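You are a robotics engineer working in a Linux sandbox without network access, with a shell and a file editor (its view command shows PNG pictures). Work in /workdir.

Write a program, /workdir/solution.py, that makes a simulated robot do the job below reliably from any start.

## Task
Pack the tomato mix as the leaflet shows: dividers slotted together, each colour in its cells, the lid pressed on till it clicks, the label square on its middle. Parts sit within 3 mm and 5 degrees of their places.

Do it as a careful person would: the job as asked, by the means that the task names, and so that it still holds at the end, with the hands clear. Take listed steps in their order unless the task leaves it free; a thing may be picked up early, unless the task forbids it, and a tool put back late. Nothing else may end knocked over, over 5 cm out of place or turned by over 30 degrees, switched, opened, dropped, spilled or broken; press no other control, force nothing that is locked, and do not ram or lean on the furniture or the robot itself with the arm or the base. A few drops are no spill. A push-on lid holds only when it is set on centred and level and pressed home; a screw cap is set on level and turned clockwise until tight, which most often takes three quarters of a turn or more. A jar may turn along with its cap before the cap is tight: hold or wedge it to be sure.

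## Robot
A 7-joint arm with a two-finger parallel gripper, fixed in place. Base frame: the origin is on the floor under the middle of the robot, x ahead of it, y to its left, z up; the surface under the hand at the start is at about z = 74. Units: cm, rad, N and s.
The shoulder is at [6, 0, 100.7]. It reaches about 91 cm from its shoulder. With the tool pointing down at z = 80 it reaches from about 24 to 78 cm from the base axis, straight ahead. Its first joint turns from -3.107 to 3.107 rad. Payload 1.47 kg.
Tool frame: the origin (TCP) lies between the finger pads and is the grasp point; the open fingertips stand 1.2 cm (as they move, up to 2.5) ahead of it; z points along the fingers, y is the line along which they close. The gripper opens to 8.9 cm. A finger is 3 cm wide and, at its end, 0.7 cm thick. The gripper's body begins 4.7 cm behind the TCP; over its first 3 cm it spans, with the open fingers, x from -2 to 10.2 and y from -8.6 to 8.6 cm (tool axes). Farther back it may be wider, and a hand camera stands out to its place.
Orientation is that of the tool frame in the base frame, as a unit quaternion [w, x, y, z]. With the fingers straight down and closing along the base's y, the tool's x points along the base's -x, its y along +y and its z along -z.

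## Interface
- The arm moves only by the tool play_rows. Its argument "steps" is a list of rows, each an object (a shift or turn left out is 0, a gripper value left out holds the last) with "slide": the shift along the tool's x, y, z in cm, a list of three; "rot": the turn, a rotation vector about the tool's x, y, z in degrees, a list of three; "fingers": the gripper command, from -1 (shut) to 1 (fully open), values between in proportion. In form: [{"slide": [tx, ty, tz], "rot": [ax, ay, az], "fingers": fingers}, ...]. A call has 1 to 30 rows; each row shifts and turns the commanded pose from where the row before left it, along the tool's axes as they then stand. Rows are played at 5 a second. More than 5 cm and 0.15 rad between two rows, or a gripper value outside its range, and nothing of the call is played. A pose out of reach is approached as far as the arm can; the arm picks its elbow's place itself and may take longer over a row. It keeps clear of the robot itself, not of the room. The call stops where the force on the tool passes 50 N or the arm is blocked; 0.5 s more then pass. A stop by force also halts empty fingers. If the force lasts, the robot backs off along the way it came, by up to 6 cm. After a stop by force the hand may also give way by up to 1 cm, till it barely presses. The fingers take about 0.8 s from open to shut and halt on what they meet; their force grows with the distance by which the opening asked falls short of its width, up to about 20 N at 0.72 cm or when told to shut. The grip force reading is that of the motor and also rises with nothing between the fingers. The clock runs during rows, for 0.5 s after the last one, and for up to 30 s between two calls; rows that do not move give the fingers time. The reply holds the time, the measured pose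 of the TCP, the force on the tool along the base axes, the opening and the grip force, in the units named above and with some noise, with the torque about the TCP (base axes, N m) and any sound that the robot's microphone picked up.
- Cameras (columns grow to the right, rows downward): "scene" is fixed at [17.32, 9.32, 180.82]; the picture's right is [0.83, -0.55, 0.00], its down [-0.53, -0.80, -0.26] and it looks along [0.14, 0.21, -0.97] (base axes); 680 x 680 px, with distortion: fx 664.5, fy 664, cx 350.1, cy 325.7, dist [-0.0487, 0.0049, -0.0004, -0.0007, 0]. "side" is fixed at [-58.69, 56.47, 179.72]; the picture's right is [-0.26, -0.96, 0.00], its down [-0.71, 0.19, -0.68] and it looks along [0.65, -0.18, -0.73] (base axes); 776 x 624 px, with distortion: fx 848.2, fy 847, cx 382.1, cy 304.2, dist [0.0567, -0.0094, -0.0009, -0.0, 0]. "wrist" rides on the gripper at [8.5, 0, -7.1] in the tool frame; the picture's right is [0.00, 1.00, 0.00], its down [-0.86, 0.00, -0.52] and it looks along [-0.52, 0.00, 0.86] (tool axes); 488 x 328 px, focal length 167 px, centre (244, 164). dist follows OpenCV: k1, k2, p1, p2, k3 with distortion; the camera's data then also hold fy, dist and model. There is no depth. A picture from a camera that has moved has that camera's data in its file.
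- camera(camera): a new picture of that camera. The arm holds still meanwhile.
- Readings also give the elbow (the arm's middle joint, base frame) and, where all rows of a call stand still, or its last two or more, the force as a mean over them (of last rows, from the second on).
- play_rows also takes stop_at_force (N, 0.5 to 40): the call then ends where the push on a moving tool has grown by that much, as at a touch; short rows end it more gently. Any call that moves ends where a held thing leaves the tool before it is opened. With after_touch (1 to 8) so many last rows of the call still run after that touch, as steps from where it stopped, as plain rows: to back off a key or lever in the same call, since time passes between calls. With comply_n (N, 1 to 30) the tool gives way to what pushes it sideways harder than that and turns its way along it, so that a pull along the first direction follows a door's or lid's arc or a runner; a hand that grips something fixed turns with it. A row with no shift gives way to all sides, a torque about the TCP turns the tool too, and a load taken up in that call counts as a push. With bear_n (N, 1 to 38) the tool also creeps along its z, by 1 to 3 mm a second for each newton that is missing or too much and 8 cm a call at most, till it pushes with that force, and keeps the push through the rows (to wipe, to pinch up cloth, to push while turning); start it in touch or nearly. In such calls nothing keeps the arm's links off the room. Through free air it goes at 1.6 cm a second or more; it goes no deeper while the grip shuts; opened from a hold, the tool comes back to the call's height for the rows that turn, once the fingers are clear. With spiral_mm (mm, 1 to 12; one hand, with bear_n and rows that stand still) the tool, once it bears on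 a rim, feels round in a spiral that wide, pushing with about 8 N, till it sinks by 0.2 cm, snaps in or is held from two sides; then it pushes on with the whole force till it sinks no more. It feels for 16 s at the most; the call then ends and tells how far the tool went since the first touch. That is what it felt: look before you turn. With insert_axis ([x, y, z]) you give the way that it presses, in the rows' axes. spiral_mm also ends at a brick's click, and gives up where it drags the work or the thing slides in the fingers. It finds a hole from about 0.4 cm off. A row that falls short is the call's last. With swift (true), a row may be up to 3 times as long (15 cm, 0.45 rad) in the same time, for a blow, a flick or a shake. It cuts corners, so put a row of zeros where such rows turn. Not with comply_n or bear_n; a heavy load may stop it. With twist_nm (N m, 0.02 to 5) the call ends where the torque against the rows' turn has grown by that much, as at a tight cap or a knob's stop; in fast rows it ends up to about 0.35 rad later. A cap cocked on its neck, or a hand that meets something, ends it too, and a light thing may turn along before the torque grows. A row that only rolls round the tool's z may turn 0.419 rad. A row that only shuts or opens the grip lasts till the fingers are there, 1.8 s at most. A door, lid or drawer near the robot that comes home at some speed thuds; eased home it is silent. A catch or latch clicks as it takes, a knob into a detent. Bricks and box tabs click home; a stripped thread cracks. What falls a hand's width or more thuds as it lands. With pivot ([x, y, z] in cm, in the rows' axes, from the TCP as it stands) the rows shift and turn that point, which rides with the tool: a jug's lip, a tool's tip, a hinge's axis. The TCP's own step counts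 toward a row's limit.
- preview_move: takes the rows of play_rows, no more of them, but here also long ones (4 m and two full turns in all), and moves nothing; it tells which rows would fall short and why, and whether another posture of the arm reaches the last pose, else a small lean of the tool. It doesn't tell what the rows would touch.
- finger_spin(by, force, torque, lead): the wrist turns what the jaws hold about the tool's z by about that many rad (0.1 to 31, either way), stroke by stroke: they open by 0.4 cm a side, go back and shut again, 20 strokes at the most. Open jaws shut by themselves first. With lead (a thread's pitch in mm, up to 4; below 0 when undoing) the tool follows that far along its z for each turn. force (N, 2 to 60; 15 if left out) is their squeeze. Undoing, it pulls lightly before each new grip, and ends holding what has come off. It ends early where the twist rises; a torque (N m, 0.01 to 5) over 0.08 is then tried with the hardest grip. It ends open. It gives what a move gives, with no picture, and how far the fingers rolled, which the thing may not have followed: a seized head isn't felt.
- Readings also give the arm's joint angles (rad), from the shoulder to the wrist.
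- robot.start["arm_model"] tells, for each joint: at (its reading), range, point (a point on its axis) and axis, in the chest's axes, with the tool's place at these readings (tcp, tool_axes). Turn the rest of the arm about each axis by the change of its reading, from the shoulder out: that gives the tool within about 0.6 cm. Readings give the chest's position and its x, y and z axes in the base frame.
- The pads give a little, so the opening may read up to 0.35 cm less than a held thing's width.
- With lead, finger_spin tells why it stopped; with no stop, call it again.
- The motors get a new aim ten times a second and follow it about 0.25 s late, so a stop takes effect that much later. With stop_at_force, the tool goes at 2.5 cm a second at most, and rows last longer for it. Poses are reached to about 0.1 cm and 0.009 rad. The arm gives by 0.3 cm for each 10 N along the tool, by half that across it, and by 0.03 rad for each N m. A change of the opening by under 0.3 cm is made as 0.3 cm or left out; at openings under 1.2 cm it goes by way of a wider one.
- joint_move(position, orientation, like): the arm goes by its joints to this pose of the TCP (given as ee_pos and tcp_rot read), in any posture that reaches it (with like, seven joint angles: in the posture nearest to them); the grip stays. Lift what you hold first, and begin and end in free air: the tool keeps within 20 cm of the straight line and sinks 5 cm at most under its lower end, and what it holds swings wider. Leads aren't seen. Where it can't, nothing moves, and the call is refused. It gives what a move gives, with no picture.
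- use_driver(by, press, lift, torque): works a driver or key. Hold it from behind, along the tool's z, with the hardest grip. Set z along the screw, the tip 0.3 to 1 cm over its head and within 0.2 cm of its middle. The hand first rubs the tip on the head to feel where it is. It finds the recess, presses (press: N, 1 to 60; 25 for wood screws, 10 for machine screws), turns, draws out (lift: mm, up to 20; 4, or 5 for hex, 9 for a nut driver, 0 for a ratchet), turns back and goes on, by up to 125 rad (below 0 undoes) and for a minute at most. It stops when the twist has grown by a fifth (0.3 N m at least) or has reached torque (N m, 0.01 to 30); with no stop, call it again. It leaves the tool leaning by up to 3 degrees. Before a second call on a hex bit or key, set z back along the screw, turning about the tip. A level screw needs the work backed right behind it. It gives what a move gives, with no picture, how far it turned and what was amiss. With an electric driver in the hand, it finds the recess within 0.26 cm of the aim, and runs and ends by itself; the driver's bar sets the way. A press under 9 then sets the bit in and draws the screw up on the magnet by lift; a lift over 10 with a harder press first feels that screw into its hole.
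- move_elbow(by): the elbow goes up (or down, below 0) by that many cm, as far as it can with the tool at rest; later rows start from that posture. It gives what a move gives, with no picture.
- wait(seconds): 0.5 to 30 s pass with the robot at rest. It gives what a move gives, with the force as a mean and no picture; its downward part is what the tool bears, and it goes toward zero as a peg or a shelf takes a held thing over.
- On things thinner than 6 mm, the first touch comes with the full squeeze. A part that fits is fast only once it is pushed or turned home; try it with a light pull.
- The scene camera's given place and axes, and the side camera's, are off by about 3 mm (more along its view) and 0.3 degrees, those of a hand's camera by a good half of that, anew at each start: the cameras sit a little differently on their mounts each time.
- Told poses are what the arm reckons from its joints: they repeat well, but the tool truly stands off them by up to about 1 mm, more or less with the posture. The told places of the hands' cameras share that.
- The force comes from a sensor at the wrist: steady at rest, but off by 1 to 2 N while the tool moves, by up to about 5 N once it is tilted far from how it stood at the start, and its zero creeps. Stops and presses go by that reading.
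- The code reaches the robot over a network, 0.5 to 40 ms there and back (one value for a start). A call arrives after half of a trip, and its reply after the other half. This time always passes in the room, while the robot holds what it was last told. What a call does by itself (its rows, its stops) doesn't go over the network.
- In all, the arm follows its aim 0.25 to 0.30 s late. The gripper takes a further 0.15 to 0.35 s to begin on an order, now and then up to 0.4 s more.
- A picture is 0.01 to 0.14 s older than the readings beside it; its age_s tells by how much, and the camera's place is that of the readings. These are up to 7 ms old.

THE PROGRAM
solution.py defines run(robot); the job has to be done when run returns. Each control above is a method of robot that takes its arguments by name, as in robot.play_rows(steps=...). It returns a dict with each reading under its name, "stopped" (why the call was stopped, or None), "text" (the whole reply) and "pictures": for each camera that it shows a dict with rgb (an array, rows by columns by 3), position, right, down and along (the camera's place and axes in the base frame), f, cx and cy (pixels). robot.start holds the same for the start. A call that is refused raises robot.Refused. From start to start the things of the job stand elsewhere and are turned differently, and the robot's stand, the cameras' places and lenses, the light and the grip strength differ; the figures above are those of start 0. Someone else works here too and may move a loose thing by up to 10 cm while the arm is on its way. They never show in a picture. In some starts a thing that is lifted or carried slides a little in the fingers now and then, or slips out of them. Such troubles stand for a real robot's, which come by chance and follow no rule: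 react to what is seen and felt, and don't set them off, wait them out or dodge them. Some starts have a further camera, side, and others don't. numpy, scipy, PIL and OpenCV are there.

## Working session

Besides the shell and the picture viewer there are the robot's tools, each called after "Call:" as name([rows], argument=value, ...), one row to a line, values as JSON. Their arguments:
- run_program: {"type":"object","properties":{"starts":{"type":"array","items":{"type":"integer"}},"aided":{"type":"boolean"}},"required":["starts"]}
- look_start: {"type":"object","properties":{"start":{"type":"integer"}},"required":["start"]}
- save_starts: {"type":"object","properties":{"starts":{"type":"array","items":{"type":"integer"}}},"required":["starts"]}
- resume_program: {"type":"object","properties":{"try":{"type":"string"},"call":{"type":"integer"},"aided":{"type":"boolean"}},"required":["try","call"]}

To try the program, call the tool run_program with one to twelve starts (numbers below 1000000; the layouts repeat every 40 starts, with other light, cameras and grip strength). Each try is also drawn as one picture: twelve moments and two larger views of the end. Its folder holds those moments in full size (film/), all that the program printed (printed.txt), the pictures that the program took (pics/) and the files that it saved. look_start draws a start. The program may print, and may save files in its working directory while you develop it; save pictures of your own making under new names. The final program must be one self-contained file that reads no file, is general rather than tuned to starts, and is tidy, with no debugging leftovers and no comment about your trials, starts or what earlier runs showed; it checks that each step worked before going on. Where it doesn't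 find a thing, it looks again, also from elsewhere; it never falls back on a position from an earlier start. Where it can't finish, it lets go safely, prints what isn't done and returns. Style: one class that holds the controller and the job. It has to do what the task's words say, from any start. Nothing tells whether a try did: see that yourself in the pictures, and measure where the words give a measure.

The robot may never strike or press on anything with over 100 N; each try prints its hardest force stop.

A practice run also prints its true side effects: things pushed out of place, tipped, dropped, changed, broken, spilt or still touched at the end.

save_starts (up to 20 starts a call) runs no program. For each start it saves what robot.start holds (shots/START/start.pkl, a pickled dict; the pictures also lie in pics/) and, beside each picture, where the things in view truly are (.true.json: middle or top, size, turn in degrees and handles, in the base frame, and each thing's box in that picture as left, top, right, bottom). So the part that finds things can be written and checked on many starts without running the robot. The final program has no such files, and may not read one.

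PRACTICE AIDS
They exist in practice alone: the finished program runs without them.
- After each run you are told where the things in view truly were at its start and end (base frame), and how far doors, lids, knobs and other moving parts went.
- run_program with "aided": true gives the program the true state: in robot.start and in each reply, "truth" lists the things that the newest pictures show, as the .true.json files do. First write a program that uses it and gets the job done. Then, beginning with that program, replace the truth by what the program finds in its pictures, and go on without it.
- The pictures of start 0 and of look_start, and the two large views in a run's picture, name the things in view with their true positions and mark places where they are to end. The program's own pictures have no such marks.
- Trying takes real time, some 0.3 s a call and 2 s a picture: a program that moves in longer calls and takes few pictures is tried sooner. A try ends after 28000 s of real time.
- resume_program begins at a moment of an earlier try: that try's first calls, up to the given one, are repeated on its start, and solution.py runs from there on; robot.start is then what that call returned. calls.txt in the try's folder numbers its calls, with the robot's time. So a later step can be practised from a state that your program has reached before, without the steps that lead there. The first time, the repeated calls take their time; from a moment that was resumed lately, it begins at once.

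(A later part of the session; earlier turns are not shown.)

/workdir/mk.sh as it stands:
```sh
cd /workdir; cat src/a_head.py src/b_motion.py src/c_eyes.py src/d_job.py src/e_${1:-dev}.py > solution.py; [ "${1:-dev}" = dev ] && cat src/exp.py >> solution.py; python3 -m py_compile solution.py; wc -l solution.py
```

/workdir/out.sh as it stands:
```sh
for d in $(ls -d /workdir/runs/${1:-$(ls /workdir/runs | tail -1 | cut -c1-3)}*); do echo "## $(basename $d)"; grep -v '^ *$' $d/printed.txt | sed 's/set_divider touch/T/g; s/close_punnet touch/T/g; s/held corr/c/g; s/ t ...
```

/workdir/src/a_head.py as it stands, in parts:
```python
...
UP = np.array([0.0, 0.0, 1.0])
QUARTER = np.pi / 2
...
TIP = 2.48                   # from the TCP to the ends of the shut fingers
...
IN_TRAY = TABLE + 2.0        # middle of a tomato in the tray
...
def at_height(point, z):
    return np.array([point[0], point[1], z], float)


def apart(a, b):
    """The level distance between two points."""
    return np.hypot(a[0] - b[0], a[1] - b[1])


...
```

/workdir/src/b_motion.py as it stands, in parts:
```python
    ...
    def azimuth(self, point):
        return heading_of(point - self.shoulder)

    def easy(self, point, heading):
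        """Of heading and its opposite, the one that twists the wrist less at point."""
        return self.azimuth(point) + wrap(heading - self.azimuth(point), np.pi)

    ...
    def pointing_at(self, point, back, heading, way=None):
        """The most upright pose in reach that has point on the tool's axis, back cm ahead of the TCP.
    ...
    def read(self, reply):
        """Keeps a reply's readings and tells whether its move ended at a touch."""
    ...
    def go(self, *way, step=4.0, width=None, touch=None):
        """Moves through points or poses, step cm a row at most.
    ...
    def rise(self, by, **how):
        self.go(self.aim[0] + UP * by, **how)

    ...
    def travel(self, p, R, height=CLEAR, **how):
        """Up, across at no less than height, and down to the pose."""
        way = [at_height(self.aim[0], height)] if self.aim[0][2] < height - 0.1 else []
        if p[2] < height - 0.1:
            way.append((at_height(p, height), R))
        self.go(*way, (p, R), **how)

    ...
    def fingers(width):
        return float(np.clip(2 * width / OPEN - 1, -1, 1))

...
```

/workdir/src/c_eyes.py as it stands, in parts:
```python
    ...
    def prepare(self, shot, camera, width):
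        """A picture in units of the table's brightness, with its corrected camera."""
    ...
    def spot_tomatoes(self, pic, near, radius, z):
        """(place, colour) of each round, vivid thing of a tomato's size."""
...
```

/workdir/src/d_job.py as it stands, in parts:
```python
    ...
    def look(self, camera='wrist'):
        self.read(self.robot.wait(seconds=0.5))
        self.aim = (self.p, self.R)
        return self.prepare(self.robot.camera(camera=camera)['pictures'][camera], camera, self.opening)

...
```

Call:
run_program(starts=[0,38,31,18,1,2], aided=true)

```text
start 0: the program ran to its end; ended at 586 s after 424 calls; force stops 0; side effects: none; picture: runs/031_start0/film.png
truly, at the start (base frame, cm): long divider middle [56.3, 10.7, 76.1], turned -56.0 degrees; short divider middle [46.3, 4.0, 76.1], turned -56.0 degrees; short divider middle [49.7, 6.3, 76.1], turned -56.0 degrees; short divider middle [53.0, 8.5, 76.1], turned -56.0 degrees; cocktail tomato middle [20.3, 42.6, 76.0], turned -126.0 degrees; cocktail tomato middle [22.9, 57.6, 76.0], turned -79.0 degrees; cocktail tomato middle [10.8, 41.2, 76.0], turned -32.0 degrees; cocktail tomato middle [24.3, 48.1, 76.0], turned 15.0 degrees; cocktail tomato middle [28.4, 53.6, 76.0], turned 62.0 degrees; cocktail tomato middle [14.8, 46.6, 76.0], turned 109.0 degrees; cocktail tomato middle [18.9, 52.1, 76.0], turned 156.0 degrees; cocktail tomato middle [16.3, 37.1, 76.0], turned -157.0 degrees; tomato label middle [5.4, 62.8, 81.0], turned -64.0 degrees; domed lid middle [69.4, 31.2, 75.0], turned 141.0 degrees; cell punnet middle [37.5, 33.9, 76.6], turned -45.0 degrees; pulp tray middle [19.6, 47.4, 74.7], turned -36.0 degrees
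truly, at the end (base frame, cm): long divider middle [37.6, 34.0, 76.5], turned 135.0 degrees; short divider middle [37.6, 34.0, 76.5], turned 45.0 degrees; short divider middle [41.1, 30.6, 76.5], turned 45.0 degrees; short divider middle [34.2, 37.4, 76.5], turned 45.0 degrees; cocktail tomato middle [30.8, 37.4, 76.6], turned -153.0 degrees; cocktail tomato middle [44.4, 30.7, 76.6], turned -106.0 degrees; cocktail tomato middle [34.2, 40.7, 76.6], turned -65.0 degrees; cocktail tomato middle [40.9, 27.3, 76.6], turned -9.0 degrees; cocktail tomato middle [37.6, 30.7, 76.6], turned 44.0 degrees; cocktail tomato middle [37.7, 37.4, 76.7], turned 74.0 degrees; cocktail tomato middle [41.0, 34.1, 76.6], turned 122.0 degrees; cocktail tomato middle [34.2, 34.1, 76.6], turned 174.0 degrees; tomato label middle [37.7, 34.1, 80.0], turned -45.0 degrees; domed lid middle [37.6, 34.0, 79.0], turned -45.0 degrees; cell punnet middle [37.6, 34.0, 76.6], turned -45.0 degrees; pulp tray middle [19.6, 47.4, 74.7], turned -36.0 degrees
38) 3.2N (0.01 -0.00 z76.6 y-13 t0) 3.4N (0.02 -0.03 z76.6 y29 t0)
   lid r 71 lean 0 w 6.8 True 3.2N   held corr 0.00 err [-0.11  0.04 -0.01] tilt 0   held corr 0.00 err [-0.11  0.03 -0.01] tilt 0 T77.99   heard snap call 374

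   label skew 0 pitch 20 [ 1.5  0.8  0.8  1.7 -1.7  1.7  0.8] [-0.13  0.06  0.1 ] seen [0.06 0.18]  => label (0.00 0.14 z80.0 y0 t0) lid (0.00 0.00 z79.0 y0 t0)
The tomato mix is packed.
t 586.4 calls 424 [0, 38, 62, 86, 110, 129, 148, 187, 223, 280, 317, 336, 355, 376]

start 38: the program ran to its end; ended at 461 s after 330 calls; force stops 0; side effects: none; picture: runs/031_start38/film.png
truly, at the start (base frame, cm): long divider middle [58.7, 22.3, 76.1], turned -72.0 degrees; short divider middle [47.3, 18.7, 76.1], turned -72.0 degrees; short divider middle [51.1, 19.9, 76.1], turned -72.0 degrees; short divider middle [54.9, 21.1, 76.1], turned -72.0 degrees; cocktail tomato middle [20.9, 60.1, 76.0], turned -131.0 degrees; cocktail tomato middle [24.8, 74.8, 76.0], turned -84.0 degrees; cocktail tomato middle [11.3, 59.4, 76.0], turned -37.0 degrees; cocktail tomato middle [25.4, 65.2, 76.0], turned 10.0 degrees; cocktail tomato middle [29.9, 70.3, 76.0], turned 57.0 degrees; cocktail tomato middle [15.8, 64.5, 76.0], turned 104.0 degrees; cocktail tomato middle [20.3, 69.7, 76.0], turned 151.0 degrees; cocktail tomato middle [16.4, 54.9, 76.0], turned -162.0 degrees; tomato label middle [13.0, 77.5, 81.0], turned -43.0 degrees; domed lid middle [66.9, 35.5, 75.0], turned -49.0 degrees; divider rack middle [53.0, 20.5, 74.7], turned -72.0 degrees; cell punnet middle [33.9, 44.6, 76.6], turned -45.0 degrees
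truly, at the end (base frame, cm): long divider middle [33.9, 44.8, 76.5], turned -45.0 degrees; short divider middle [30.5, 48.2, 76.5], turned -135.0 degrees; short divider middle [37.4, 41.4, 76.5], turned -135.0 degrees; short divider middle [34.0, 44.8, 76.5], turned -135.0 degrees; cocktail tomato middle [27.1, 48.1, 76.6], turned -165.0 degrees; cocktail tomato middle [40.6, 41.2, 76.6], turned -114.0 degrees; cocktail tomato middle [30.6, 51.5, 76.6], turned -76.0 degrees; cocktail tomato middle [37.2, 38.0, 76.6], turned -21.0 degrees; cocktail tomato middle [33.9, 41.4, 76.6], turned 31.0 degrees; cocktail tomato middle [33.9, 48.2, 76.6], turned 69.0 degrees; cocktail tomato middle [37.3, 44.7, 76.6], turned 117.0 degrees; cocktail tomato middle [30.6, 44.8, 76.6], turned 161.0 degrees; tomato label middle [34.0, 44.7, 80.0], turned -45.0 degrees; domed lid middle [33.9, 44.7, 79.0], turned 135.0 degrees; cell punnet middle [33.9, 44.7, 76.6], turned -45.0 degrees; pulp tray middle [20.6, 64.9, 74.7], turned -41.0 degrees
t0) 3.7N (0.09 -0.08 z76.6 y-18 t0) 2.5N (0.08 -0.20 z76.6 y21 t0)
   lid r 71 lean 0 w 6.8 True 3.9N   held corr 0.00 err [ 0.03 -0.01  0.05] tilt 0   held corr 0.00 err [-0.03 -0.01  0.09] tilt 0 T78.04   heard snap call 280

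   label skew 0 pitch 20 [ 1.4  0.7  0.4  1.7 -1.9  1.   0.7] [-0.11 -0.01  0.1 ] seen [0.19 0.01]  => label (0.07 0.07 z80.0 y0 t0) lid (0.00 0.00 z79.0 y0 t0)
The tomato mix is packed.
t 460.6 calls 330 [0, 38, 62, 86, 110, 130, 149, 167, 186, 205, 224, 244, 262, 282]

start 31: the program ran to its end; ended at 396 s after 296 calls; force stops 0; side effects: mix orange broken; picture: runs/031_start31/film.png
truly, at the start (base frame, cm): long divider middle [26.5, -60.2, 76.1], turned -132.0 degrees; short divider middle [17.6, -52.2, 76.1], turned -132.0 degrees; short divider middle [20.6, -54.9, 76.1], turned -132.0 degrees; short divider middle [23.5, -57.6, 76.1], turned -132.0 degrees; cocktail tomato middle [58.3, -24.6, 76.0], turned 140.0 degrees; cocktail tomato middle [73.1, -28.0, 76.0], turned -173.0 degrees; cocktail tomato middle [57.4, -15.0, 76.0], turned -126.0 degrees; cocktail tomato middle [63.6, -28.9, 76.0], turned -79.0 degrees; cocktail tomato middle [68.8, -33.2, 76.0], turned -32.0 degrees; cocktail tomato middle [62.7, -19.3, 76.0], turned 15.0 degrees; cocktail tomato middle [67.9, -23.7, 76.0], turned 62.0 degrees; cocktail tomato middle [53.1, -20.3, 76.0], turned 109.0 degrees; tomato label middle [86.2, -20.1, 81.0], turned -163.0 degrees; domed lid middle [32.8, -80.2, 75.0], turned -62.0 degrees; pulp tray middle [63.1, -24.1, 74.7], turned -130.0 degrees; cell punnet middle [48.1, -44.5, 76.6], turned -135.0 degrees
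truly, at the end (base frame, cm): long divider middle [48.2, -44.4, 76.5], turned -135.0 degrees; short divider middle [51.7, -41.0, 76.5], turned -46.0 degrees; short divider middle [48.2, -44.5, 76.5], turned -46.0 degrees; short divider middle [44.7, -47.8, 76.5], turned -45.0 degrees; cocktail tomato middle [51.6, -37.8, 76.6], turned 121.0 degrees; cocktail tomato middle [73.1, -28.0, 76.0], turned -173.0 degrees; cocktail tomato middle [54.9, -41.2, 76.6], turned -152.0 degrees; cocktail tomato middle [41.4, -47.6, 76.6], turned -97.0 degrees; cocktail tomato middle [44.7, -44.4, 76.6], turned -45.0 degrees; cocktail tomato middle [62.6, -19.3, 76.0], turned 17.0 degrees; cocktail tomato middle [67.9, -23.7, 76.0], turned 62.0 degrees; cocktail tomato middle [48.1, -41.0, 76.6], turned 89.0 degrees; tomato label middle [86.2, -20.1, 81.0], turned -163.0 degrees; domed lid middle [32.8, -80.2, 75.0], turned -62.0 degrees; pulp tray middle [63.1, -24.1, 74.7], turned -130.0 degrees; narrow label dispenser middle [87.9, -25.5, 77.6], turned -163.0 degrees
SHAP at call 252 log 40 [ 62.5 -19.2  78.2] [-0.4  0.7  0.1  1.7 -0.1  0.8  0.1]
orange tomato in row 2: the fingers missed it
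   MISHAP at call 273 log 43 [ 62.7 -19.2  78.1] [-0.4  0.7  0.1  1.7 -0.1  0.8  0.1]
orange tomato in row 2: the fingers missed it
   MISHAP at call 294 log 46 [ 62.6 -19.3  78.1] [-0.4  0.7  0.1  1.7 -0.1  0.8  0.1]
Not done: orange tomato in row 2, red tomato in row 2, yellow tomato in row 2, lid, label
t 396.1 calls 296 [0, 38, 62, 86, 110, 128, 147, 166, 184, 223]

start 18: the program ran to its end; ended at 344 s after 291 calls; force stops 0; side effects: none; picture: runs/031_start18/film.png
truly, at the start (base frame, cm): long divider middle [62.3, 18.2, 76.1], turned -48.0 degrees; short divider middle [53.4, 10.2, 76.1], turned -48.0 degrees; short divider middle [56.4, 12.9, 76.1], turned -48.0 degrees; short divider middle [59.3, 15.6, 76.1], turned -48.0 degrees; cocktail tomato middle [31.1, 49.2, 76.0], turned -129.0 degrees; cocktail tomato middle [34.4, 64.0, 76.0], turned -82.0 degrees; cocktail tomato middle [21.5, 48.2, 76.0], turned -35.0 degrees; cocktail tomato middle [35.4, 54.4, 76.0], turned 12.0 degrees; cocktail tomato middle [39.7, 59.7, 76.0], turned 59.0 degrees; cocktail tomato middle [25.8, 53.5, 76.0], turned 106.0 degrees; cocktail tomato middle [30.1, 58.7, 76.0], turned 153.0 degrees; cocktail tomato middle [26.7, 43.9, 76.0], turned -160.0 degrees; tomato label middle [27.6, 70.8, 81.0], turned -39.0 degrees; domed lid middle [85.3, 31.7, 75.0], turned -92.0 degrees; pulp tray middle [30.6, 53.9, 74.7], turned -39.0 degrees; cell punnet middle [48.1, 37.5, 76.6], turned -45.0 degrees
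truly, at the end (base frame, cm): long divider middle [55.5, 27.5, 79.5], turned -47.0 degrees; short divider middle [53.4, 10.2, 76.1], turned -48.0 degrees; short divider middle [56.4, 12.9, 76.1], turned -48.0 degrees; short divider middle [59.3, 15.6, 76.1], turned -48.0 degrees; cocktail tomato middle [31.1, 49.2, 76.0], turned -129.0 degrees; cocktail tomato middle [34.4, 64.0, 76.0], turned -82.0 degrees; cocktail tomato middle [21.5, 48.2, 76.0], turned -35.0 degrees; cocktail tomato middle [35.4, 54.4, 76.0], turned 12.0 degrees; cocktail tomato middle [39.7, 59.7, 76.0], turned 59.0 degrees; cocktail tomato middle [25.8, 53.5, 76.0], turned 106.0 degrees; cocktail tomato middle [30.1, 58.7, 76.0], turned 153.0 degrees; cocktail tomato middle [26.7, 43.9, 76.0], turned -160.0 degrees; tomato label middle [27.6, 70.8, 81.0], turned -39.0 degrees; domed lid middle [85.3, 31.7, 75.0], turned -92.0 degrees; divider rack middle [57.8, 14.2, 74.7], turned -48.0 degrees; cell punnet middle [48.1, 37.5, 76.6], turned -45.0 degrees
n
   MISHAP at call 201 log 62 [53.6 10.2 86. ] [ 0.2  0.2 -0.   2.1  0.   0.8  1. ]
long divider: it is nowhere to be seen
   MISHAP at call 289 log 90 [53.7 10.2 86. ] [ 0.2  0.2 -0.   2.1  0.   0.8  1. ]
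Not done: long divider, short divider 1, short divider 2, short divider 3, red tomato in row 1, yellow tomato in row 1, green tomato in row 1, orange tomato in row 1, green tomato in row 2, orange tomato in row 2, red tomato in row 2, yellow tomato in row 2, lid, label
t 344.1 calls 291 [0]

start 1: the program ran to its end; ended at 473 s after 347 calls; force stops 0; side effects: mix red broken; picture: runs/031_start1/film.png
truly, at the start (base frame, cm): long divider middle [67.1, 12.2, 76.1], turned -53.0 degrees; short divider middle [57.5, 5.0, 76.1], turned -53.0 degrees; short divider middle [60.7, 7.4, 76.1], turned -53.0 degrees; short divider middle [63.9, 9.8, 76.1], turned -53.0 degrees; cocktail tomato middle [30.8, 48.7, 76.0], turned -143.0 degrees; cocktail tomato middle [37.6, 62.3, 76.0], turned -96.0 degrees; cocktail tomato middle [21.3, 50.0, 76.0], turned -49.0 degrees; cocktail tomato middle [36.2, 52.7, 76.0], turned -2.0 degrees; cocktail tomato middle [41.7, 56.8, 76.0], turned 45.0 degrees; cocktail tomato middle [26.7, 54.1, 76.0], turned 92.0 degrees; cocktail tomato middle [32.1, 58.2, 76.0], turned 139.0 degrees; cocktail tomato middle [25.3, 44.6, 76.0], turned -174.0 degrees; tomato label middle [25.7, 73.5, 81.0], turned -53.0 degrees; domed lid middle [78.1, 22.5, 75.0], turned 142.0 degrees; divider rack middle [62.3, 8.6, 74.7], turned -53.0 degrees; cell punnet middle [48.1, 37.5, 76.6], turned -45.0 degrees
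truly, at the end (base frame, cm): long divider middle [48.1, 37.7, 76.5], turned -45.0 degrees; short divider middle [44.7, 41.1, 76.5], turned 45.0 degrees; short divider middle [48.1, 37.7, 76.5], turned 45.0 degrees; short divider middle [51.5, 34.3, 76.5], turned 45.0 degrees; cocktail tomato middle [41.3, 41.0, 76.6], turned -163.0 degrees; cocktail tomato middle [54.8, 34.0, 76.6], turned -114.0 degrees; cocktail tomato middle [44.5, 44.4, 76.6], turned -76.0 degrees; cocktail tomato middle [51.5, 30.9, 76.6], turned -19.0 degrees; cocktail tomato middle [48.0, 34.3, 76.6], turned 37.0 degrees; cocktail tomato middle [48.0, 40.9, 76.6], turned 69.0 degrees; cocktail tomato middle [51.5, 37.7, 76.6], turned 119.0 degrees; cocktail tomato middle [44.7, 37.6, 76.6], turned 163.0 degrees; tomato label middle [48.2, 37.7, 80.0], turned -45.0 degrees; domed lid middle [48.1, 37.7, 79.0], turned 135.0 degrees; cell punnet middle [48.1, 37.7, 76.6], turned -45.0 degrees; pulp tray middle [31.5, 53.4, 74.7], turned -53.0 degrees
]
 2.3N (-0.07 0.08 z76.6 y-16 t0) 2.6N (0.15 -0.26 z76.6 y21 t0)
   lid r 76 lean 20 w 6.8 True 3.9N   held corr 0.00 err [-0.02 -0.01  0.12] tilt 0   held corr 0.00 err [ 0.04 -0.01  0.08] tilt 0 T78.08   heard snap call 297

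   label skew 0 pitch 20 [ 1.6  0.6 -0.   1.7 -1.8  0.9  0.7] [-0.03  0.07  0.1 ] seen [0.01 0.14]  => label (0.07 0.07 z80.0 y0 t0) lid (0.00 0.00 z79.0 y0 t0)
The tomato mix is packed.
t 472.8 calls 347 [0, 38, 62, 86, 110, 129, 147, 166, 184, 203, 221, 261, 279, 299]

start 2: the program ran to its end; ended at 249 s after 178 calls; force stops 0; side effects: mix red broken; picture: runs/031_start2/film.png
truly, at the start (base frame, cm): long divider middle [55.8, -23.7, 76.1], turned -121.0 degrees; short divider middle [45.5, -17.5, 76.1], turned -121.0 degrees; short divider middle [48.9, -19.6, 76.1], turned -121.0 degrees; short divider middle [52.4, -21.7, 76.1], turned -121.0 degrees; cocktail tomato middle [53.2, 28.9, 76.0], turned -178.0 degrees; cocktail tomato middle [66.5, 36.2, 76.0], turned -131.0 degrees; cocktail tomato middle [46.1, 35.4, 76.0], turned -84.0 degrees; cocktail tomato middle [59.9, 29.2, 76.0], turned -37.0 degrees; cocktail tomato middle [66.7, 29.4, 76.0], turned 10.0 degrees; cocktail tomato middle [52.9, 35.7, 76.0], turned 57.0 degrees; cocktail tomato middle [59.7, 35.9, 76.0], turned 104.0 degrees; cocktail tomato middle [46.4, 28.6, 76.0], turned 151.0 degrees; tomato label middle [45.3, 51.3, 81.0], turned -89.0 degrees; domed lid middle [70.3, -9.5, 75.0], turned 80.0 degrees; narrow label dispenser middle [51.0, 51.3, 77.6], turned -89.0 degrees; pulp tray middle [56.4, 32.4, 74.7], turned -88.0 degrees
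truly, at the end (base frame, cm): long divider middle [55.6, 7.3, 76.5], turned -90.0 degrees; short divider middle [55.7, 12.2, 76.5], turned 180.0 degrees; short divider middle [55.6, 7.3, 76.5], turned 180.0 degrees; short divider middle [55.6, 2.5, 76.5], turned 180.0 degrees; cocktail tomato middle [53.2, 28.7, 76.0], turned 174.0 degrees; cocktail tomato middle [66.5, 36.2, 76.0], turned -131.0 degrees; cocktail tomato middle [46.1, 35.4, 76.0], turned -84.0 degrees; cocktail tomato middle [59.9, 29.2, 76.0], turned -37.0 degrees; cocktail tomato middle [66.7, 29.4, 76.0], turned 10.0 degrees; cocktail tomato middle [52.9, 35.7, 76.0], turned 57.0 degrees; cocktail tomato middle [59.7, 36.0, 76.0], turned 104.0 degrees; cocktail tomato middle [46.4, 28.6, 76.0], turned 151.0 degrees; tomato label middle [45.3, 51.3, 81.0], turned -89.0 degrees; domed lid middle [70.3, -9.5, 75.0], turned 80.0 degrees; pulp tray middle [56.4, 32.4, 74.7], turned -88.0 degrees; cell punnet middle [55.6, 7.3, 76.6], turned -90.0 degrees
omato in row 1: it slipped out of the fingers
   MISHAP at call 155 log 25 [53.2 28.7 78.2] [ 0.4  0.5  0.2  1.9 -0.2  0.7  0.1]
red tomato in row 1: the fingers missed it
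   MISHAP at call 176 log 28 [53.2 28.8 78.1] [ 0.4  0.5  0.2  1.9 -0.2  0.7  0.1]
Not done: red tomato in row 1, yellow tomato in row 1, green tomato in row 1, orange tomato in row 1, green tomato in row 2, orange tomato in row 2, red tomato in row 2, yellow tomato in row 2, lid, label
t 249.4 calls 178 [0, 38, 62, 86, 110]
```

```bash
cd /workdir; sh out.sh
```

```text
## 031_start0
 c 0.09 err [ 0.05 -0.01 -0.05] T77.99 => (0.00 0.00)
 c 0.06 err [ 0.02 -0.06 0.08] T78.97 T77.97 => (-0.08 -0.05)
 c -0.03 err [-0.04 0.03 -0.09] T78.98 T77.96 => (0.07 0.07)
 c -0.01 err [-0.06 -0.02 -0.09] T78.99 T77.95 => (0.01 -0.02)
 2.7N (0.05 -0.04) 3.3N (-0.01 -0.00) 14.6Ngreen tomato in row 1: it slipped out of the fingers
 MISHAP at call 157 log 25 [28.3 53.5 79.9] [ 0.7 0.6 0.5 1.7 -0.4 0.9 0.3]
 3.1N (-0.00 -0.01)orange tomato in row 1: it slipped out of the fingers
 MISHAP at call 194 log 31 [24.3 48.1 78.2] [ 1. 0.4 0.2 2.1 -0.1 0.7 0.1]
 2.6N (-0.07 -0.11)green tomato in row 2: it slipped out of the fingers
 MISHAP at call 231 log 37 [10.9 41.3 78.1] [ 1.1 0.2 0.4 2.4 -0.1 0.5 0.1]
 7.3Ngreen tomato in row 2: it slipped out of the fingers
 MISHAP at call 250 log 40 [10.8 41.3 82.4] [ 1.1 0.1 0.4 2.4 -0. 0.7 0. ]
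 2.9N (0.06 -0.22) 3.7Norange tomato in row 2: it slipped out of the fingers
 MISHAP at call 289 log 46 [14.7 46.7 83.6] [ 1.1 0.2 0.3 2.2 -0.1 0.8 0.1]
 2.4N (0.14 0.01 z76.7 y29 t38) 3.2N (0.01 -0.00) 3.4N (0.02 -0.03)
 lid r 71 lean 0 w 6.8 True 3.2N c 0.00 err [-0.11 0.04 -0.01] c 0.00 err [-0.11 0.03 -0.01] T77.99 heard snap call 374
 label skew 0 pitch 20 [ 1.5 0.8 0.8 1.7 -1.7 1.7 0.8] [-0.13 0.06 0.1 ] seen [0.06 0.18] => label (0.00 0.14 z80.0 y0 t0) lid (0.00 0.00 z79.0 y0 t0)
The tomato mix is packed.
t 586.4 calls 424 [0, 38, 62, 86, 110, 129, 148, 187, 223, 280, 317, 336, 355, 376]
## 031_start1
 c -0.08 err [-0.07 -0.02 -0.03] T77.96 => (-0.00 -0.14)
 c -0.01 err [-0.01 -0.04 -0.06] tilt 1 T78.99 T77.97 => (-0.08 0.07)
 c -0.06 err [-0.04 0.01 -0.09] tilt 1 T78.99 T77.97 => (-0.07 0.07)
 c -0.14 err [-0.08 -0.06 -0.07] T79.00 T77.96 => (0.01 -0.02)
 3.7N (0.05 -0.05) 2.1N (0.07 -0.07) 3.6N (-0.07 -0.07) 2.5N (-0.07 -0.10) 3.2N (-0.08 -0.21) 2.1N (0.08 -0.20) 20.4Nred tomato in row 2: it slipped out of the fingers
 MISHAP at call 230 log 37 [32.2 58.2 82.4] [ 0.8 0.8 0.4 1.4 -0.3 1. 0.2]
 2.3N (-0.07 0.08) 2.6N (0.15 -0.26)
 lid r 76 lean 20 w 6.8 True 3.9N c 0.00 err [-0.02 -0.01 0.12] c 0.00 err [ 0.04 -0.01 0.08] T78.08 heard snap call 297
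 label skew 0 pitch 20 [ 1.6 0.6 -0. 1.7 -1.8 0.9 0.7] [-0.03 0.07 0.1 ] seen [0.01 0.14] => label (0.07 0.07 z80.0 y0 t0) lid (0.00 0.00 z79.0 y0 t0)
The tomato mix is packed.
t 472.8 calls 347 [0, 38, 62, 86, 110, 129, 147, 166, 184, 203, 221, 261, 279, 299]
## 031_start18
long divider: it slipped out of the fingers
 MISHAP at call 28 log 7 [50.8 33.7 85.9] [ 0.6 0.4 0.1 1.8 -0. 0.9 1.5]
long divider: it is nowhere to be seen
 MISHAP at call 116 log 35 [56.2 12.5 86. ] [ 0.3 0.3 -0. 2. 0. 0.9 1.1]
long divider: it is nowhere to be seen
 MISHAP at call 201 log 62 [53.6 10.2 86. ] [ 0.2 0.2 -0. 2.1 0. 0.8 1. ]
long divider: it is nowhere to be seen
 MISHAP at call 289 log 90 [53.7 10.2 86. ] [ 0.2 0.2 -0. 2.1 0. 0.8 1. ]
Not done: long divider, short divider 1, short divider 2, short divider 3, red tomato in row 1, yellow tomato in row 1, green tomato in row 1, orange tomato in row 1, green tomato in row 2, orange tomato in row 2, red tomato in row 2, yellow tomato in row 2, lid, label
t 344.1 calls 291 [0]
## 031_start2
 c -0.04 err [ 0.04 0.01 -0.09] T77.93 => (0.00 0.00)
 c -0.24 err [-0.04 0.02 -0.05] T79.02 T77.98 => (0.00 -0.06)
 c -0.31 err [-0.02 -0.02 -0.07] T79.01 T77.96 => (0.10 0.00)
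 c -0.25 err [ 0.02 0.02 -0.03] T78.99 T77.99 => (-0.00 0.02)
red tomato in row 1: it slipped out of the fingers
 MISHAP at call 118 log 19 [53.2 28.8 78.2] [ 0.3 0.6 0.3 1.9 -0.2 0.7 0.2]
 heard thud call 120
red tomato in row 1: it slipped out of the fingers
 MISHAP at call 136 log 22 [53.2 28.8 78.1] [ 0.4 0.5 0.2 1.9 -0.2 0.7 0.1]
red tomato in row 1: it slipped out of the fingers
 MISHAP at call 155 log 25 [53.2 28.7 78.2] [ 0.4 0.5 0.2 1.9 -0.2 0.7 0.1]
red tomato in row 1: the fingers missed it
 MISHAP at call 176 log 28 [53.2 28.8 78.1] [ 0.4 0.5 0.2 1.9 -0.2 0.7 0.1]
Not done: red tomato in row 1, yellow tomato in row 1, green tomato in row 1, orange tomato in row 1, green tomato in row 2, orange tomato in row 2, red tomato in row 2, yellow tomato in row 2, lid, label
t 249.4 calls 178 [0, 38, 62, 86, 110]
## 031_start31
 c -0.02 err [-0.02 -0.02 -0.08] T77.94 => (0.00 0.00)
 c 0.00 err [ 0.06 0.06 -0.02] T79.04 T78.01 => (-0.15 0.02)
 c -0.11 err [-0.11 0.1 -0.02] T79.03 T78.00 => (0.00 0.00)
 c 0.00 err [ 0.04 0.03 -0.05] T79.03 T78.00 => (0.01 -0.12)
 2.1N (0.08 0.00) 3.7N (-0.00 -0.15) 4.5N (0.01 -0.14) 2.4N (-0.17 -0.14)green tomato in row 2: it slipped out of the fingers
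 MISHAP at call 192 log 31 [ 57.4 -14.9 78.2] [-0.6 0.5 0.4 2. -0.3 0.7 0.2]
 2.5N (0.13 -0.01)orange tomato in row 2: it slipped out of the fingers
 MISHAP at call 231 log 37 [ 62.7 -19.3 78.2] [-0.5 0.7 0.1 1.7 -0.1 0.8 0.1]
orange tomato in row 2: the fingers missed it
 MISHAP at call 252 log 40 [ 62.5 -19.2 78.2] [-0.4 0.7 0.1 1.7 -0.1 0.8 0.1]
orange tomato in row 2: the fingers missed it
 MISHAP at call 273 log 43 [ 62.7 -19.2 78.1] [-0.4 0.7 0.1 1.7 -0.1 0.8 0.1]
orange tomato in row 2: the fingers missed it
 MISHAP at call 294 log 46 [ 62.6 -19.3 78.1] [-0.4 0.7 0.1 1.7 -0.1 0.8 0.1]
Not done: orange tomato in row 2, red tomato in row 2, yellow tomato in row 2, lid, label
t 396.1 calls 296 [0, 38, 62, 86, 110, 128, 147, 166, 184, 223]
## 031_start38
 c -0.03 err [-0.01 -0.02 0.03] T77.99 => (0.00 0.00)
 c -0.27 err [-0.2 -0.03 -0.07] T78.97 T77.93 => (-0.08 0.07)
 c -0.23 err [-0.11 -0. -0.08] T78.96 T77.92 => (0.07 0.07)
 c -0.22 err [-0.15 -0.03 -0.11] T78.96 T77.95 => (0.08 0.06)
 5.9N (0.05 -0.06) 3.6N (0.07 0.06) 2.2N (-0.08 0.05) 2.9N (-0.07 -0.10) 4.0N (0.13 0.01) 3.6N (-0.01 -0.00) 3.7N (0.09 -0.08) 2.5N (0.08 -0.20)
 lid r 71 lean 0 w 6.8 True 3.9N c 0.00 err [ 0.03 -0.01 0.05] c 0.00 err [-0.03 -0.01 0.09] T78.04 heard snap call 280
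 label skew 0 pitch 20 [ 1.4 0.7 0.4 1.7 -1.9 1. 0.7] [-0.11 -0.01 0.1 ] seen [0.19 0.01] => label (0.07 0.07 z80.0 y0 t0) lid (0.00 0.00 z79.0 y0 t0)
The tomato mix is packed.
t 460.6 calls 330 [0, 38, 62, 86, 110, 130, 149, 167, 186, 205, 224, 244, 262, 282]
```

```bash
cd /workdir; sed -n 111,122p runs/031_start2/calls.txt; ls runs/031_start2; cat > src/exp.py <<'E'
RESUME = ('031_start2', 116)
def experiment(j):
    def play(*ws):
        r = j.robot.play_rows(steps=[{'fingers': j.fingers(w)} if w else {} for w in ws])
        print(ws, r['t'], r['opening'], r['gripper_force'], r['ft_force'], r['stopped'], r.get('heard'))
        return r
    print(j.p, j.opening)
    r = play(3.42); print(r['text']); play(None); play(4.0); play(3.3); play(None); play(4.0); play(3.18); play(None); play(None,None,None); play(4.0); play(3.06); play(None); play(5.4)
    j.look(); print([t for t in j.seen if 'cocktail' in t['name'] and apart(t['centre'], j.p) < 2])
E
sh mk.sh
```

```text
111 159.2 s play_rows
112 160.2 s wait
113 160.3 s camera
114 161.3 s play_rows
115 162.1 s play_rows
116 164.2 s play_rows
117 165.6 s play_rows
118 168.2 s play_rows
119 169.4 s play_rows
120 170.9 s play_rows
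121 172.3 s play_rows
122 173.3 s wait
calls.txt
film
film.png
log.pkl
pics
printed.txt
solution.py
1263 solution.py
```

Call:
resume_program(try="031_start2", call=116, aided=true)

```text
start 2: the program ran to its end; ended at 180 s after 15 calls; force stops 0; side effects: none; picture: runs/032_start2/film.png
truly, at the start (base frame, cm): long divider middle [55.8, -23.7, 76.1], turned -121.0 degrees; short divider middle [45.5, -17.5, 76.1], turned -121.0 degrees; short divider middle [48.9, -19.6, 76.1], turned -121.0 degrees; short divider middle [52.4, -21.7, 76.1], turned -121.0 degrees; cocktail tomato middle [53.2, 28.9, 76.0], turned -178.0 degrees; cocktail tomato middle [66.5, 36.2, 76.0], turned -131.0 degrees; cocktail tomato middle [46.1, 35.4, 76.0], turned -84.0 degrees; cocktail tomato middle [59.9, 29.2, 76.0], turned -37.0 degrees; cocktail tomato middle [66.7, 29.4, 76.0], turned 10.0 degrees; cocktail tomato middle [52.9, 35.7, 76.0], turned 57.0 degrees; cocktail tomato middle [59.7, 35.9, 76.0], turned 104.0 degrees; cocktail tomato middle [46.4, 28.6, 76.0], turned 151.0 degrees; tomato label middle [45.3, 51.3, 81.0], turned -89.0 degrees; domed lid middle [70.3, -9.5, 75.0], turned 80.0 degrees; narrow label dispenser middle [51.0, 51.3, 77.6], turned -89.0 degrees; pulp tray middle [56.4, 32.4, 74.7], turned -88.0 degrees
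truly, at the end (base frame, cm): long divider middle [55.6, 7.3, 76.5], turned -90.0 degrees; short divider middle [55.7, 12.2, 76.5], turned 180.0 degrees; short divider middle [55.6, 7.3, 76.5], turned 180.0 degrees; short divider middle [55.6, 2.5, 76.5], turned 180.0 degrees; cocktail tomato middle [53.2, 28.8, 76.0], turned -179.0 degrees; cocktail tomato middle [66.5, 36.2, 76.0], turned -131.0 degrees; cocktail tomato middle [46.1, 35.4, 76.0], turned -84.0 degrees; cocktail tomato middle [59.9, 29.2, 76.0], turned -37.0 degrees; cocktail tomato middle [66.7, 29.4, 76.0], turned 10.0 degrees; cocktail tomato middle [52.9, 35.7, 76.0], turned 57.0 degrees; cocktail tomato middle [59.7, 36.0, 76.0], turned 104.0 degrees; cocktail tomato middle [46.4, 28.6, 76.0], turned 151.0 degrees; tomato label middle [45.3, 51.3, 81.0], turned -89.0 degrees; domed lid middle [70.3, -9.5, 75.0], turned 80.0 degrees; pulp tray middle [56.4, 32.4, 74.7], turned -88.0 degrees; cell punnet middle [55.6, 7.3, 76.6], turned -90.0 degrees
 2.6 [-0.1, 0.1, 0.0] None None
(None,) 173.3 3.28 2.3 [0.1, 0.2, 0.0] None None
(None, None, None) 174.5 3.28 2.3 [0.1, 0.3, -0.1] None None
(4.0,) 175.7 4.05 0.2 [0.0, 0.4, -0.2] None None
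(3.06,) 176.9 3.23 4.2 [0.1, 0.2, 0.0] None None
(None,) 177.7 3.23 4.1 [0.0, 0.2, -0.2] None None
(5.4,) 178.8 5.39 0.1 [0.0, 0.2, -0.2] None None
[{'name': 'cocktail tomato', 'centre': [53.2, 28.8, 76.0], 'size': [3.6, 3.4, 3.2], 'yaw': -179.0, 'tilt': 0, 'foot_top_z': [74.4, 77.6]}]
t 179.9 calls 118 []
```

```bash
cd /workdir; grep -v '^ *$' runs/032*/printed.txt | cut -c1-400
```

```text
[53.23 28.84 78.13] 5.39
(3.42,) 165.5 3.43 1.2 [0.1, 0.2, 0.1] None None
t: 165.5
ee_pos: [53.23, 28.84, 78.13]
tcp_rot: [0.001, 0.962, 0.272, -0.001]
ft_force: [0.1, 0.2, 0.1]
mean force: [-0.01, 0.27, -0.08]
torque: [-0.06, 0.02, 0.0]
opening: 3.43
gripper_force: 1.2
joint angles: [0.278, 0.55, 0.295, 1.885, -0.229, 0.742, 0.15]
elbow: [24.39, 6.81, 123.11]
joints allow a turn about the tool's z of: [3.665, -3.665]
chest position: [0.01, 0.01, 100.69]
chest axes: [[1.0, 0.0, 0.0], [0.0, 1.0, 0.0], [0.0, 0.0, 1.0]]
(None,) 166.2 3.43 0.8 [-0.2, 0.2, -0.1] None None
(4.0,) 167.4 4.05 0.1 [0.0, 0.2, -0.1] None None
(3.3,) 169.4 4.29 0.0 [-0.1, 0.3, -0.1] stopped in row 1: the held thing left the tool; the commanded pose is now the measured one None
(None,) 170.2 3.37 0.8 [0.0, 0.2, -0.4] None None
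(4.0,) 171.4 3.96 0.1 [-0.1, 0.3, 0.0] None None
(3.18,) 172.6 3.28 2.6 [-0.1, 0.1, 0.0] None None
(None,) 173.3 3.28 2.3 [0.1, 0.2, 0.0] None None
(None, None, None) 174.5 3.28 2.3 [0.1, 0.3, -0.1] None None
(4.0,) 175.7 4.05 0.2 [0.0, 0.4, -0.2] None None
(3.06,) 176.9 3.23 4.2 [0.1, 0.2, 0.0] None None
(None,) 177.7 3.23 4.1 [0.0, 0.2, -0.2] None None
(5.4,) 178.8 5.39 0.1 [0.0, 0.2, -0.2] None None
[{'name': 'cocktail tomato', 'centre': [53.2, 28.8, 76.0], 'size': [3.6, 3.4, 3.2], 'yaw': -179.0, 'tilt': 0, 'foot_top_z': [74.4, 77.6]}]
t 179.9 calls 118 []
```

```bash
cd /workdir; sed -n 108,113p runs/031_start31/calls.txt; grep -v '^ *$' runs/025_start31/printed.txt | cut -c1-300 | tail -12; cat > src/exp.py <<'E'
RESUME = ('031_start31', 109)
def experiment(j):
    T = [t for t in j.log[1]['truth'] if 'cocktail' in t['name']]
    pic = j.prepare(j.log[1]['pic'], 'scene', 8.9)
    asks = dict(orange=[3.15, 3.05], red=[3.15, 3.05, 2.95], green=[3.05, 2.95, 2.85], yellow=[3.05, 2.85, 2.7])
    done = set()
    for t in T:
        c = np.array(t['centre']); colour = j.spot_tomatoes(pic, c, 2, IN_TRAY); colour = min(colour, key=lambda s: apart(s[0], c))[1]
        wide = colour in done; done.add(colour)
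        h = j.easy(c, np.radians(t['yaw']) + QUARTER * wide)
        p, R = j.pointing_at(at_height(c, IN_TRAY - .3), TIP, h)
        j.travel(p + UP * 3.5, R, width=5.4); j.go(p, step=1)
        print(colour, 'wide' if wide else 'narrow', end=': '); t0 = j.t
        for a in asks[colour]:
            r = j.robot.play_rows(steps=[{'fingers': j.fingers(a)}])
            print('%.2f>%.2f %.1fN %.1fs%s |' % (a, r['opening'], r['gripper_force'], r['t'] - t0, ' STOP' * bool(r['stopped'])), end=' ')
            t0 = j.robot.play_rows(steps=[{'fingers': j.fingers(5.4)}])['t']
        print(); j.look()
    j.rise(8); r = j.robot.play_rows(steps=[{'fingers': -1}]); print('full', r['gripper_force'])
E
sh mk.sh
```

```text
108 155.5 s play_rows
109 156.5 s wait
110 156.5 s camera
111 159.2 s play_rows
112 160.2 s wait
113 160.2 s camera
   held corr -0.17 err [-0.09  0.05 -0.06] tilt 0   set_divider touch 79.04   set_divider touch 78.0  => (0.00 0.00 z76.5 y0 t0)
   held corr 0.00 err [0.08 0.09 0.03] tilt 0   set_divider touch 79.03   set_divider touch 78.0  => (0.08 0.03 z76.5 y0 t0)
 (0.11 -0.08 z76.6 y-13 t0) (0.16 -0.05 z76.6 y1 t0) (0.05 0.09 z76.6 y-45 t0) (0.09 -0.05 z76.6 y39 t0) (0.06 -0.09 z76.6 y-16 t0) (0.09 0.06 z76.6 y-8 t0)orange tomato in column 4: the fingers missed it
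   MISHAP at call 226 log 37 [ 62.6 -19.3  78.2] [-0.6  0.7  0.3  1.7 -0.3  0.8  0.2]
orange tomato in column 4: the fingers missed it
   MISHAP at call 241 log 39 [ 62.5 -19.4  78.1] [-0.4  0.7  0.1  1.7 -0.1  0.8  0.1]
orange tomato in column 4: the fingers missed it
   MISHAP at call 256 log 41 [ 62.5 -19.4  78.1] [-0.4  0.7  0.1  1.7 -0.1  0.8  0.1]
orange tomato in column 4: the fingers missed it
   MISHAP at call 271 log 43 [ 62.6 -19.5  78.1] [-0.4  0.7  0.1  1.7 -0.1  0.8  0.1]
Not done: orange tomato in column 4, yellow tomato in column 4, lid, label, pressing the label
t 356.1 calls 273 [19, 38, 62, 86, 110, 128, 146, 164, 182, 200, 218]
1273 solution.py
```

Call:
resume_program(try="031_start31", call=109, aided=true)

```text
start 31: the program ran to its end; ended at 270 s after 78 calls; force stops 0; side effects: none; picture: runs/033_start31/film.png
truly, at the start (base frame, cm): long divider middle [26.5, -60.2, 76.1], turned -132.0 degrees; short divider middle [17.6, -52.2, 76.1], turned -132.0 degrees; short divider middle [20.6, -54.9, 76.1], turned -132.0 degrees; short divider middle [23.5, -57.6, 76.1], turned -132.0 degrees; cocktail tomato middle [58.3, -24.6, 76.0], turned 140.0 degrees; cocktail tomato middle [73.1, -28.0, 76.0], turned -173.0 degrees; cocktail tomato middle [57.4, -15.0, 76.0], turned -126.0 degrees; cocktail tomato middle [63.6, -28.9, 76.0], turned -79.0 degrees; cocktail tomato middle [68.8, -33.2, 76.0], turned -32.0 degrees; cocktail tomato middle [62.7, -19.3, 76.0], turned 15.0 degrees; cocktail tomato middle [67.9, -23.7, 76.0], turned 62.0 degrees; cocktail tomato middle [53.1, -20.3, 76.0], turned 109.0 degrees; tomato label middle [86.2, -20.1, 81.0], turned -163.0 degrees; domed lid middle [32.8,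 -80.2, 75.0], turned -62.0 degrees; pulp tray middle [63.1, -24.1, 74.7], turned -130.0 degrees; cell punnet middle [48.1, -44.5, 76.6], turned -135.0 degrees
truly, at the end (base frame, cm): long divider middle [48.2, -44.4, 76.5], turned -135.0 degrees; short divider middle [51.7, -41.0, 76.5], turned -46.0 degrees; short divider middle [48.2, -44.5, 76.5], turned -46.0 degrees; short divider middle [44.7, -47.8, 76.5], turned -45.0 degrees; cocktail tomato middle [58.3, -24.6, 76.0], turned 140.0 degrees; cocktail tomato middle [73.2, -28.0, 76.0], turned -173.0 degrees; cocktail tomato middle [57.4, -15.0, 76.0], turned -126.0 degrees; cocktail tomato middle [63.6, -28.9, 76.0], turned -79.0 degrees; cocktail tomato middle [68.8, -33.2, 76.0], turned -32.0 degrees; cocktail tomato middle [62.7, -19.4, 76.0], turned 15.0 degrees; cocktail tomato middle [67.9, -23.7, 76.0], turned 63.0 degrees; cocktail tomato middle [53.1, -20.3, 76.0], turned 110.0 degrees; tomato label middle [86.2, -20.1, 81.0], turned -163.0 degrees; domed lid middle [32.8, -80.2, 75.0], turned -62.0 degrees; pulp tray middle [63.1, -24.1, 74.7], turned -130.0 degrees; cell punnet middle [48.2, -44.5, 76.6], turned -135.0 degrees
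.70>3.13 14.9N 1.9s | 
green narrow: 3.05>3.29 5.3N 1.3s | 2.95>3.19 10.0N 1.9s | 2.85>3.16 13.0N 1.8s | 
orange narrow: 3.15>3.29 3.7N 1.6s | 3.05>3.25 6.5N 1.8s | 
green wide: 3.05>3.35 8.9N 1.8s | 2.95>3.32 13.5N 1.4s | 2.85>3.29 14.7N 1.9s | 
orange wide: 3.15>3.35 7.9N 1.3s | 3.05>3.35 10.7N 1.8s | 
red wide: 3.15>3.35 8.9N 1.3s | 3.05>3.35 10.2N 1.9s | 2.95>3.32 12.8N 1.3s | 
yellow wide: 3.05>3.35 10.0N 1.9s | 2.85>3.29 14.1N 2.0s | 2.70>3.19 15.0N 2.2s | 
full 22.8
t 268.3 calls 142 []
```

```bash
cd /workdir; grep -v '^ *$' runs/033*/printed.txt | cut -c1-400
```

```text
red narrow: 3.15>3.25 5.2N 1.5s | 3.05>3.25 5.4N 1.3s | 2.95>3.19 9.5N 1.8s | 
yellow narrow: 3.05>3.29 5.0N 1.1s | 2.85>3.19 12.4N 1.9s | 2.70>3.13 14.9N 1.9s | 
green narrow: 3.05>3.29 5.3N 1.3s | 2.95>3.19 10.0N 1.9s | 2.85>3.16 13.0N 1.8s | 
orange narrow: 3.15>3.29 3.7N 1.6s | 3.05>3.25 6.5N 1.8s | 
green wide: 3.05>3.35 8.9N 1.8s | 2.95>3.32 13.5N 1.4s | 2.85>3.29 14.7N 1.9s | 
orange wide: 3.15>3.35 7.9N 1.3s | 3.05>3.35 10.7N 1.8s | 
red wide: 3.15>3.35 8.9N 1.3s | 3.05>3.35 10.2N 1.9s | 2.95>3.32 12.8N 1.3s | 
yellow wide: 3.05>3.35 10.0N 1.9s | 2.85>3.29 14.1N 2.0s | 2.70>3.19 15.0N 2.2s | 
full 22.8
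t 268.3 calls 142 []
```

```bash
cd /workdir; cat > src/exp.py <<'E'
RESUME = ('031_start31', 109)
def experiment(j):
    T = [t for t in j.log[1]['truth'] if 'cocktail' in t['name']]
    for k, a in ((5, 3.15), (0, 3.15), (2, 3.05), (1, 3.0)):
        c = np.array(T[k]['centre']); print(k, a, end=': ')
        for n, dh in enumerate((0, 0, 20, -20, 40, -40, -60)):
            p, R = j.pointing_at(at_height(c, IN_TRAY - .3), TIP, j.azimuth(c) + np.radians(dh))
            if n == 0: j.travel(p + UP * 3.5, R, width=5.4)
            j.go((p, R), step=1); t0 = j.t
            r = j.robot.play_rows(steps=[{'fingers': j.fingers(a)}])
            print('%d>%.2f %.1fN %.1fs%s |' % (dh, r['opening'], r['gripper_force'], r['t'] - t0, ' STOP' * bool(r['stopped'])), end=' ')
            j.robot.play_rows(steps=[{'fingers': j.fingers(5.4)}]); j.read(j.robot.wait(seconds=.5)); j.aim = (j.p, j.R)
        print()
    j.rise(8)
E
sh mk.sh
```

```text
1268 solution.py
```

Call:
resume_program(try="031_start31", call=109, aided=true)

```text
start 31: the program ran to its end; ended at 325 s after 117 calls; force stops 0; side effects: none; picture: runs/034_start31/film.png
truly, at the start (base frame, cm): long divider middle [26.5, -60.2, 76.1], turned -132.0 degrees; short divider middle [17.6, -52.2, 76.1], turned -132.0 degrees; short divider middle [20.6, -54.9, 76.1], turned -132.0 degrees; short divider middle [23.5, -57.6, 76.1], turned -132.0 degrees; cocktail tomato middle [58.3, -24.6, 76.0], turned 140.0 degrees; cocktail tomato middle [73.1, -28.0, 76.0], turned -173.0 degrees; cocktail tomato middle [57.4, -15.0, 76.0], turned -126.0 degrees; cocktail tomato middle [63.6, -28.9, 76.0], turned -79.0 degrees; cocktail tomato middle [68.8, -33.2, 76.0], turned -32.0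 degrees; cocktail tomato middle [62.7, -19.3, 76.0], turned 15.0 degrees; cocktail tomato middle [67.9, -23.7, 76.0], turned 62.0 degrees; cocktail tomato middle [53.1, -20.3, 76.0], turned 109.0 degrees; tomato label middle [86.2, -20.1, 81.0], turned -163.0 degrees; domed lid middle [32.8, -80.2, 75.0], turned -62.0 degrees; pulp tray middle [63.1, -24.1, 74.7], turned -130.0 degrees; cell punnet middle [48.1, -44.5, 76.6], turned -135.0 degrees
truly, at the end (base frame, cm): long divider middle [48.2, -44.4, 76.5], turned -135.0 degrees; short divider middle [51.7, -41.0, 76.5], turned -46.0 degrees; short divider middle [48.2, -44.5, 76.5], turned -46.0 degrees; short divider middle [44.7, -47.8, 76.5], turned -45.0 degrees; cocktail tomato middle [58.3, -24.7, 76.0], turned 140.0 degrees; cocktail tomato middle [73.0, -28.1, 76.0], turned -171.0 degrees; cocktail tomato middle [57.4, -15.1, 76.0], turned -124.0 degrees; cocktail tomato middle [63.6, -28.9, 76.0], turned -79.0 degrees; cocktail tomato middle [68.8, -33.2, 76.0], turned -32.0 degrees; cocktail tomato middle [62.6, -19.3, 76.0], turned 16.0 degrees; cocktail tomato middle [67.9, -23.7, 76.0], turned 62.0 degrees; cocktail tomato middle [53.1, -20.2, 76.0], turned 109.0 degrees; tomato label middle [86.2, -20.1, 81.0], turned -163.0 degrees; domed lid middle [32.8, -80.2, 75.0], turned -62.0 degrees; pulp tray middle [63.1, -24.1, 74.7], turned -130.0 degrees; narrow label dispenser middle [87.9, -25.5, 77.6], turned -163.0 degrees
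 | -60>3.35 6.8N 1.8s | 
0 3.15: 0>3.41 7.2N 1.8s | 0>3.41 7.0N 2.0s | 20>3.29 4.1N 1.2s | -20>3.32 7.4N 1.5s | 40>3.35 8.6N 1.3s | -40>3.35 6.1N 1.1s | -60>3.35 6.6N 1.9s | 
2 3.05: 0>3.25 6.3N 1.9s | 0>3.25 5.7N 1.3s | 20>3.35 9.6N 1.9s | -20>3.35 8.5N 2.0s | 40>3.29 8.1N 1.9s | -40>3.29 7.5N 1.9s | -60>3.32 9.0N 1.9s | 
1 3.0: 0>3.29 9.9N 1.9s | 0>3.29 9.0N 1.8s | 20>3.35 10.2N 1.9s | -20>3.35 10.5N 1.8s | 40>3.32 10.4N 1.7s | -40>3.25 9.9N 1.1s | -60>3.35 12.2N 1.7s | 
t 325.0 calls 170 []
```

```bash
cd /workdir; grep -v '^ *$' runs/034*/printed.txt | cut -c1-400
```

```text
5 3.15: 0>3.29 4.8N 1.5s | 0>3.19 9.4N 1.7s | 20>3.41 6.2N 1.8s | -20>3.35 8.3N 1.8s | 40>3.32 5.2N 1.3s | -40>3.29 5.6N 1.6s | -60>3.35 6.8N 1.8s | 
0 3.15: 0>3.41 7.2N 1.8s | 0>3.41 7.0N 2.0s | 20>3.29 4.1N 1.2s | -20>3.32 7.4N 1.5s | 40>3.35 8.6N 1.3s | -40>3.35 6.1N 1.1s | -60>3.35 6.6N 1.9s | 
2 3.05: 0>3.25 6.3N 1.9s | 0>3.25 5.7N 1.3s | 20>3.35 9.6N 1.9s | -20>3.35 8.5N 2.0s | 40>3.29 8.1N 1.9s | -40>3.29 7.5N 1.9s | -60>3.32 9.0N 1.9s | 
1 3.0: 0>3.29 9.9N 1.9s | 0>3.29 9.0N 1.8s | 20>3.35 10.2N 1.9s | -20>3.35 10.5N 1.8s | 40>3.32 10.4N 1.7s | -40>3.25 9.9N 1.1s | -60>3.35 12.2N 1.7s | 
t 325.0 calls 170 []
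```

```bash
cd /workdir; sed -n 160,163p runs/025_start7/calls.txt; cat > src/exp.py <<'E'
RESUME = ('025_start7', 161)
def experiment(j):
    T = [t for t in j.log[1]['truth'] if 'cocktail' in t['name']]
    pic = j.prepare(j.log[1]['pic'], 'scene', 8.9)
    asks = dict(orange=3.03, red=2.92, green=2.8, yellow=2.68)
    done = set()
    for t in T:
        c = np.array(t['centre']); colour = j.spot_tomatoes(pic, c, 2, IN_TRAY); colour = min(colour, key=lambda s: apart(s[0], c))[1]
        wide = colour in done; done.add(colour)
        h = j.easy(c, np.radians(t['yaw']) + QUARTER * wide)
        p, R = j.pointing_at(at_height(c, IN_TRAY - .3), TIP, h)
        j.travel(p + UP * 3.5, R, width=5.4); j.go(p, step=1)
        print(colour, 'wide' if wide else 'narrow', end=': '); t0 = j.t
        for a in [asks[colour]] * (2 if wide else 1) + [3.03] * 3 * (not wide):
            r = j.robot.play_rows(steps=[{'fingers': j.fingers(a)}])
            print('%.2f>%.2f %.1fN %.1fs%s' % (a, r['opening'], r['gripper_force'], r['t'] - t0, ' STOP' * bool(r['stopped'])), end=' ')
            r = j.robot.wait(seconds=4); print('%.1fN |' % r['gripper_force'], end=' ')
            t0 = j.robot.play_rows(steps=[{'fingers': j.fingers(5.4)}])['t']
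        print(); j.look()
    j.rise(8); r = j.robot.play_rows(steps=[{'fingers': -1}]); print('full', r['gripper_force'])
E
sh mk.sh
```

```text
160 227.0 s play_rows
161 228.0 s wait
162 228.0 s camera
163 231.2 s play_rows
1274 solution.py
```

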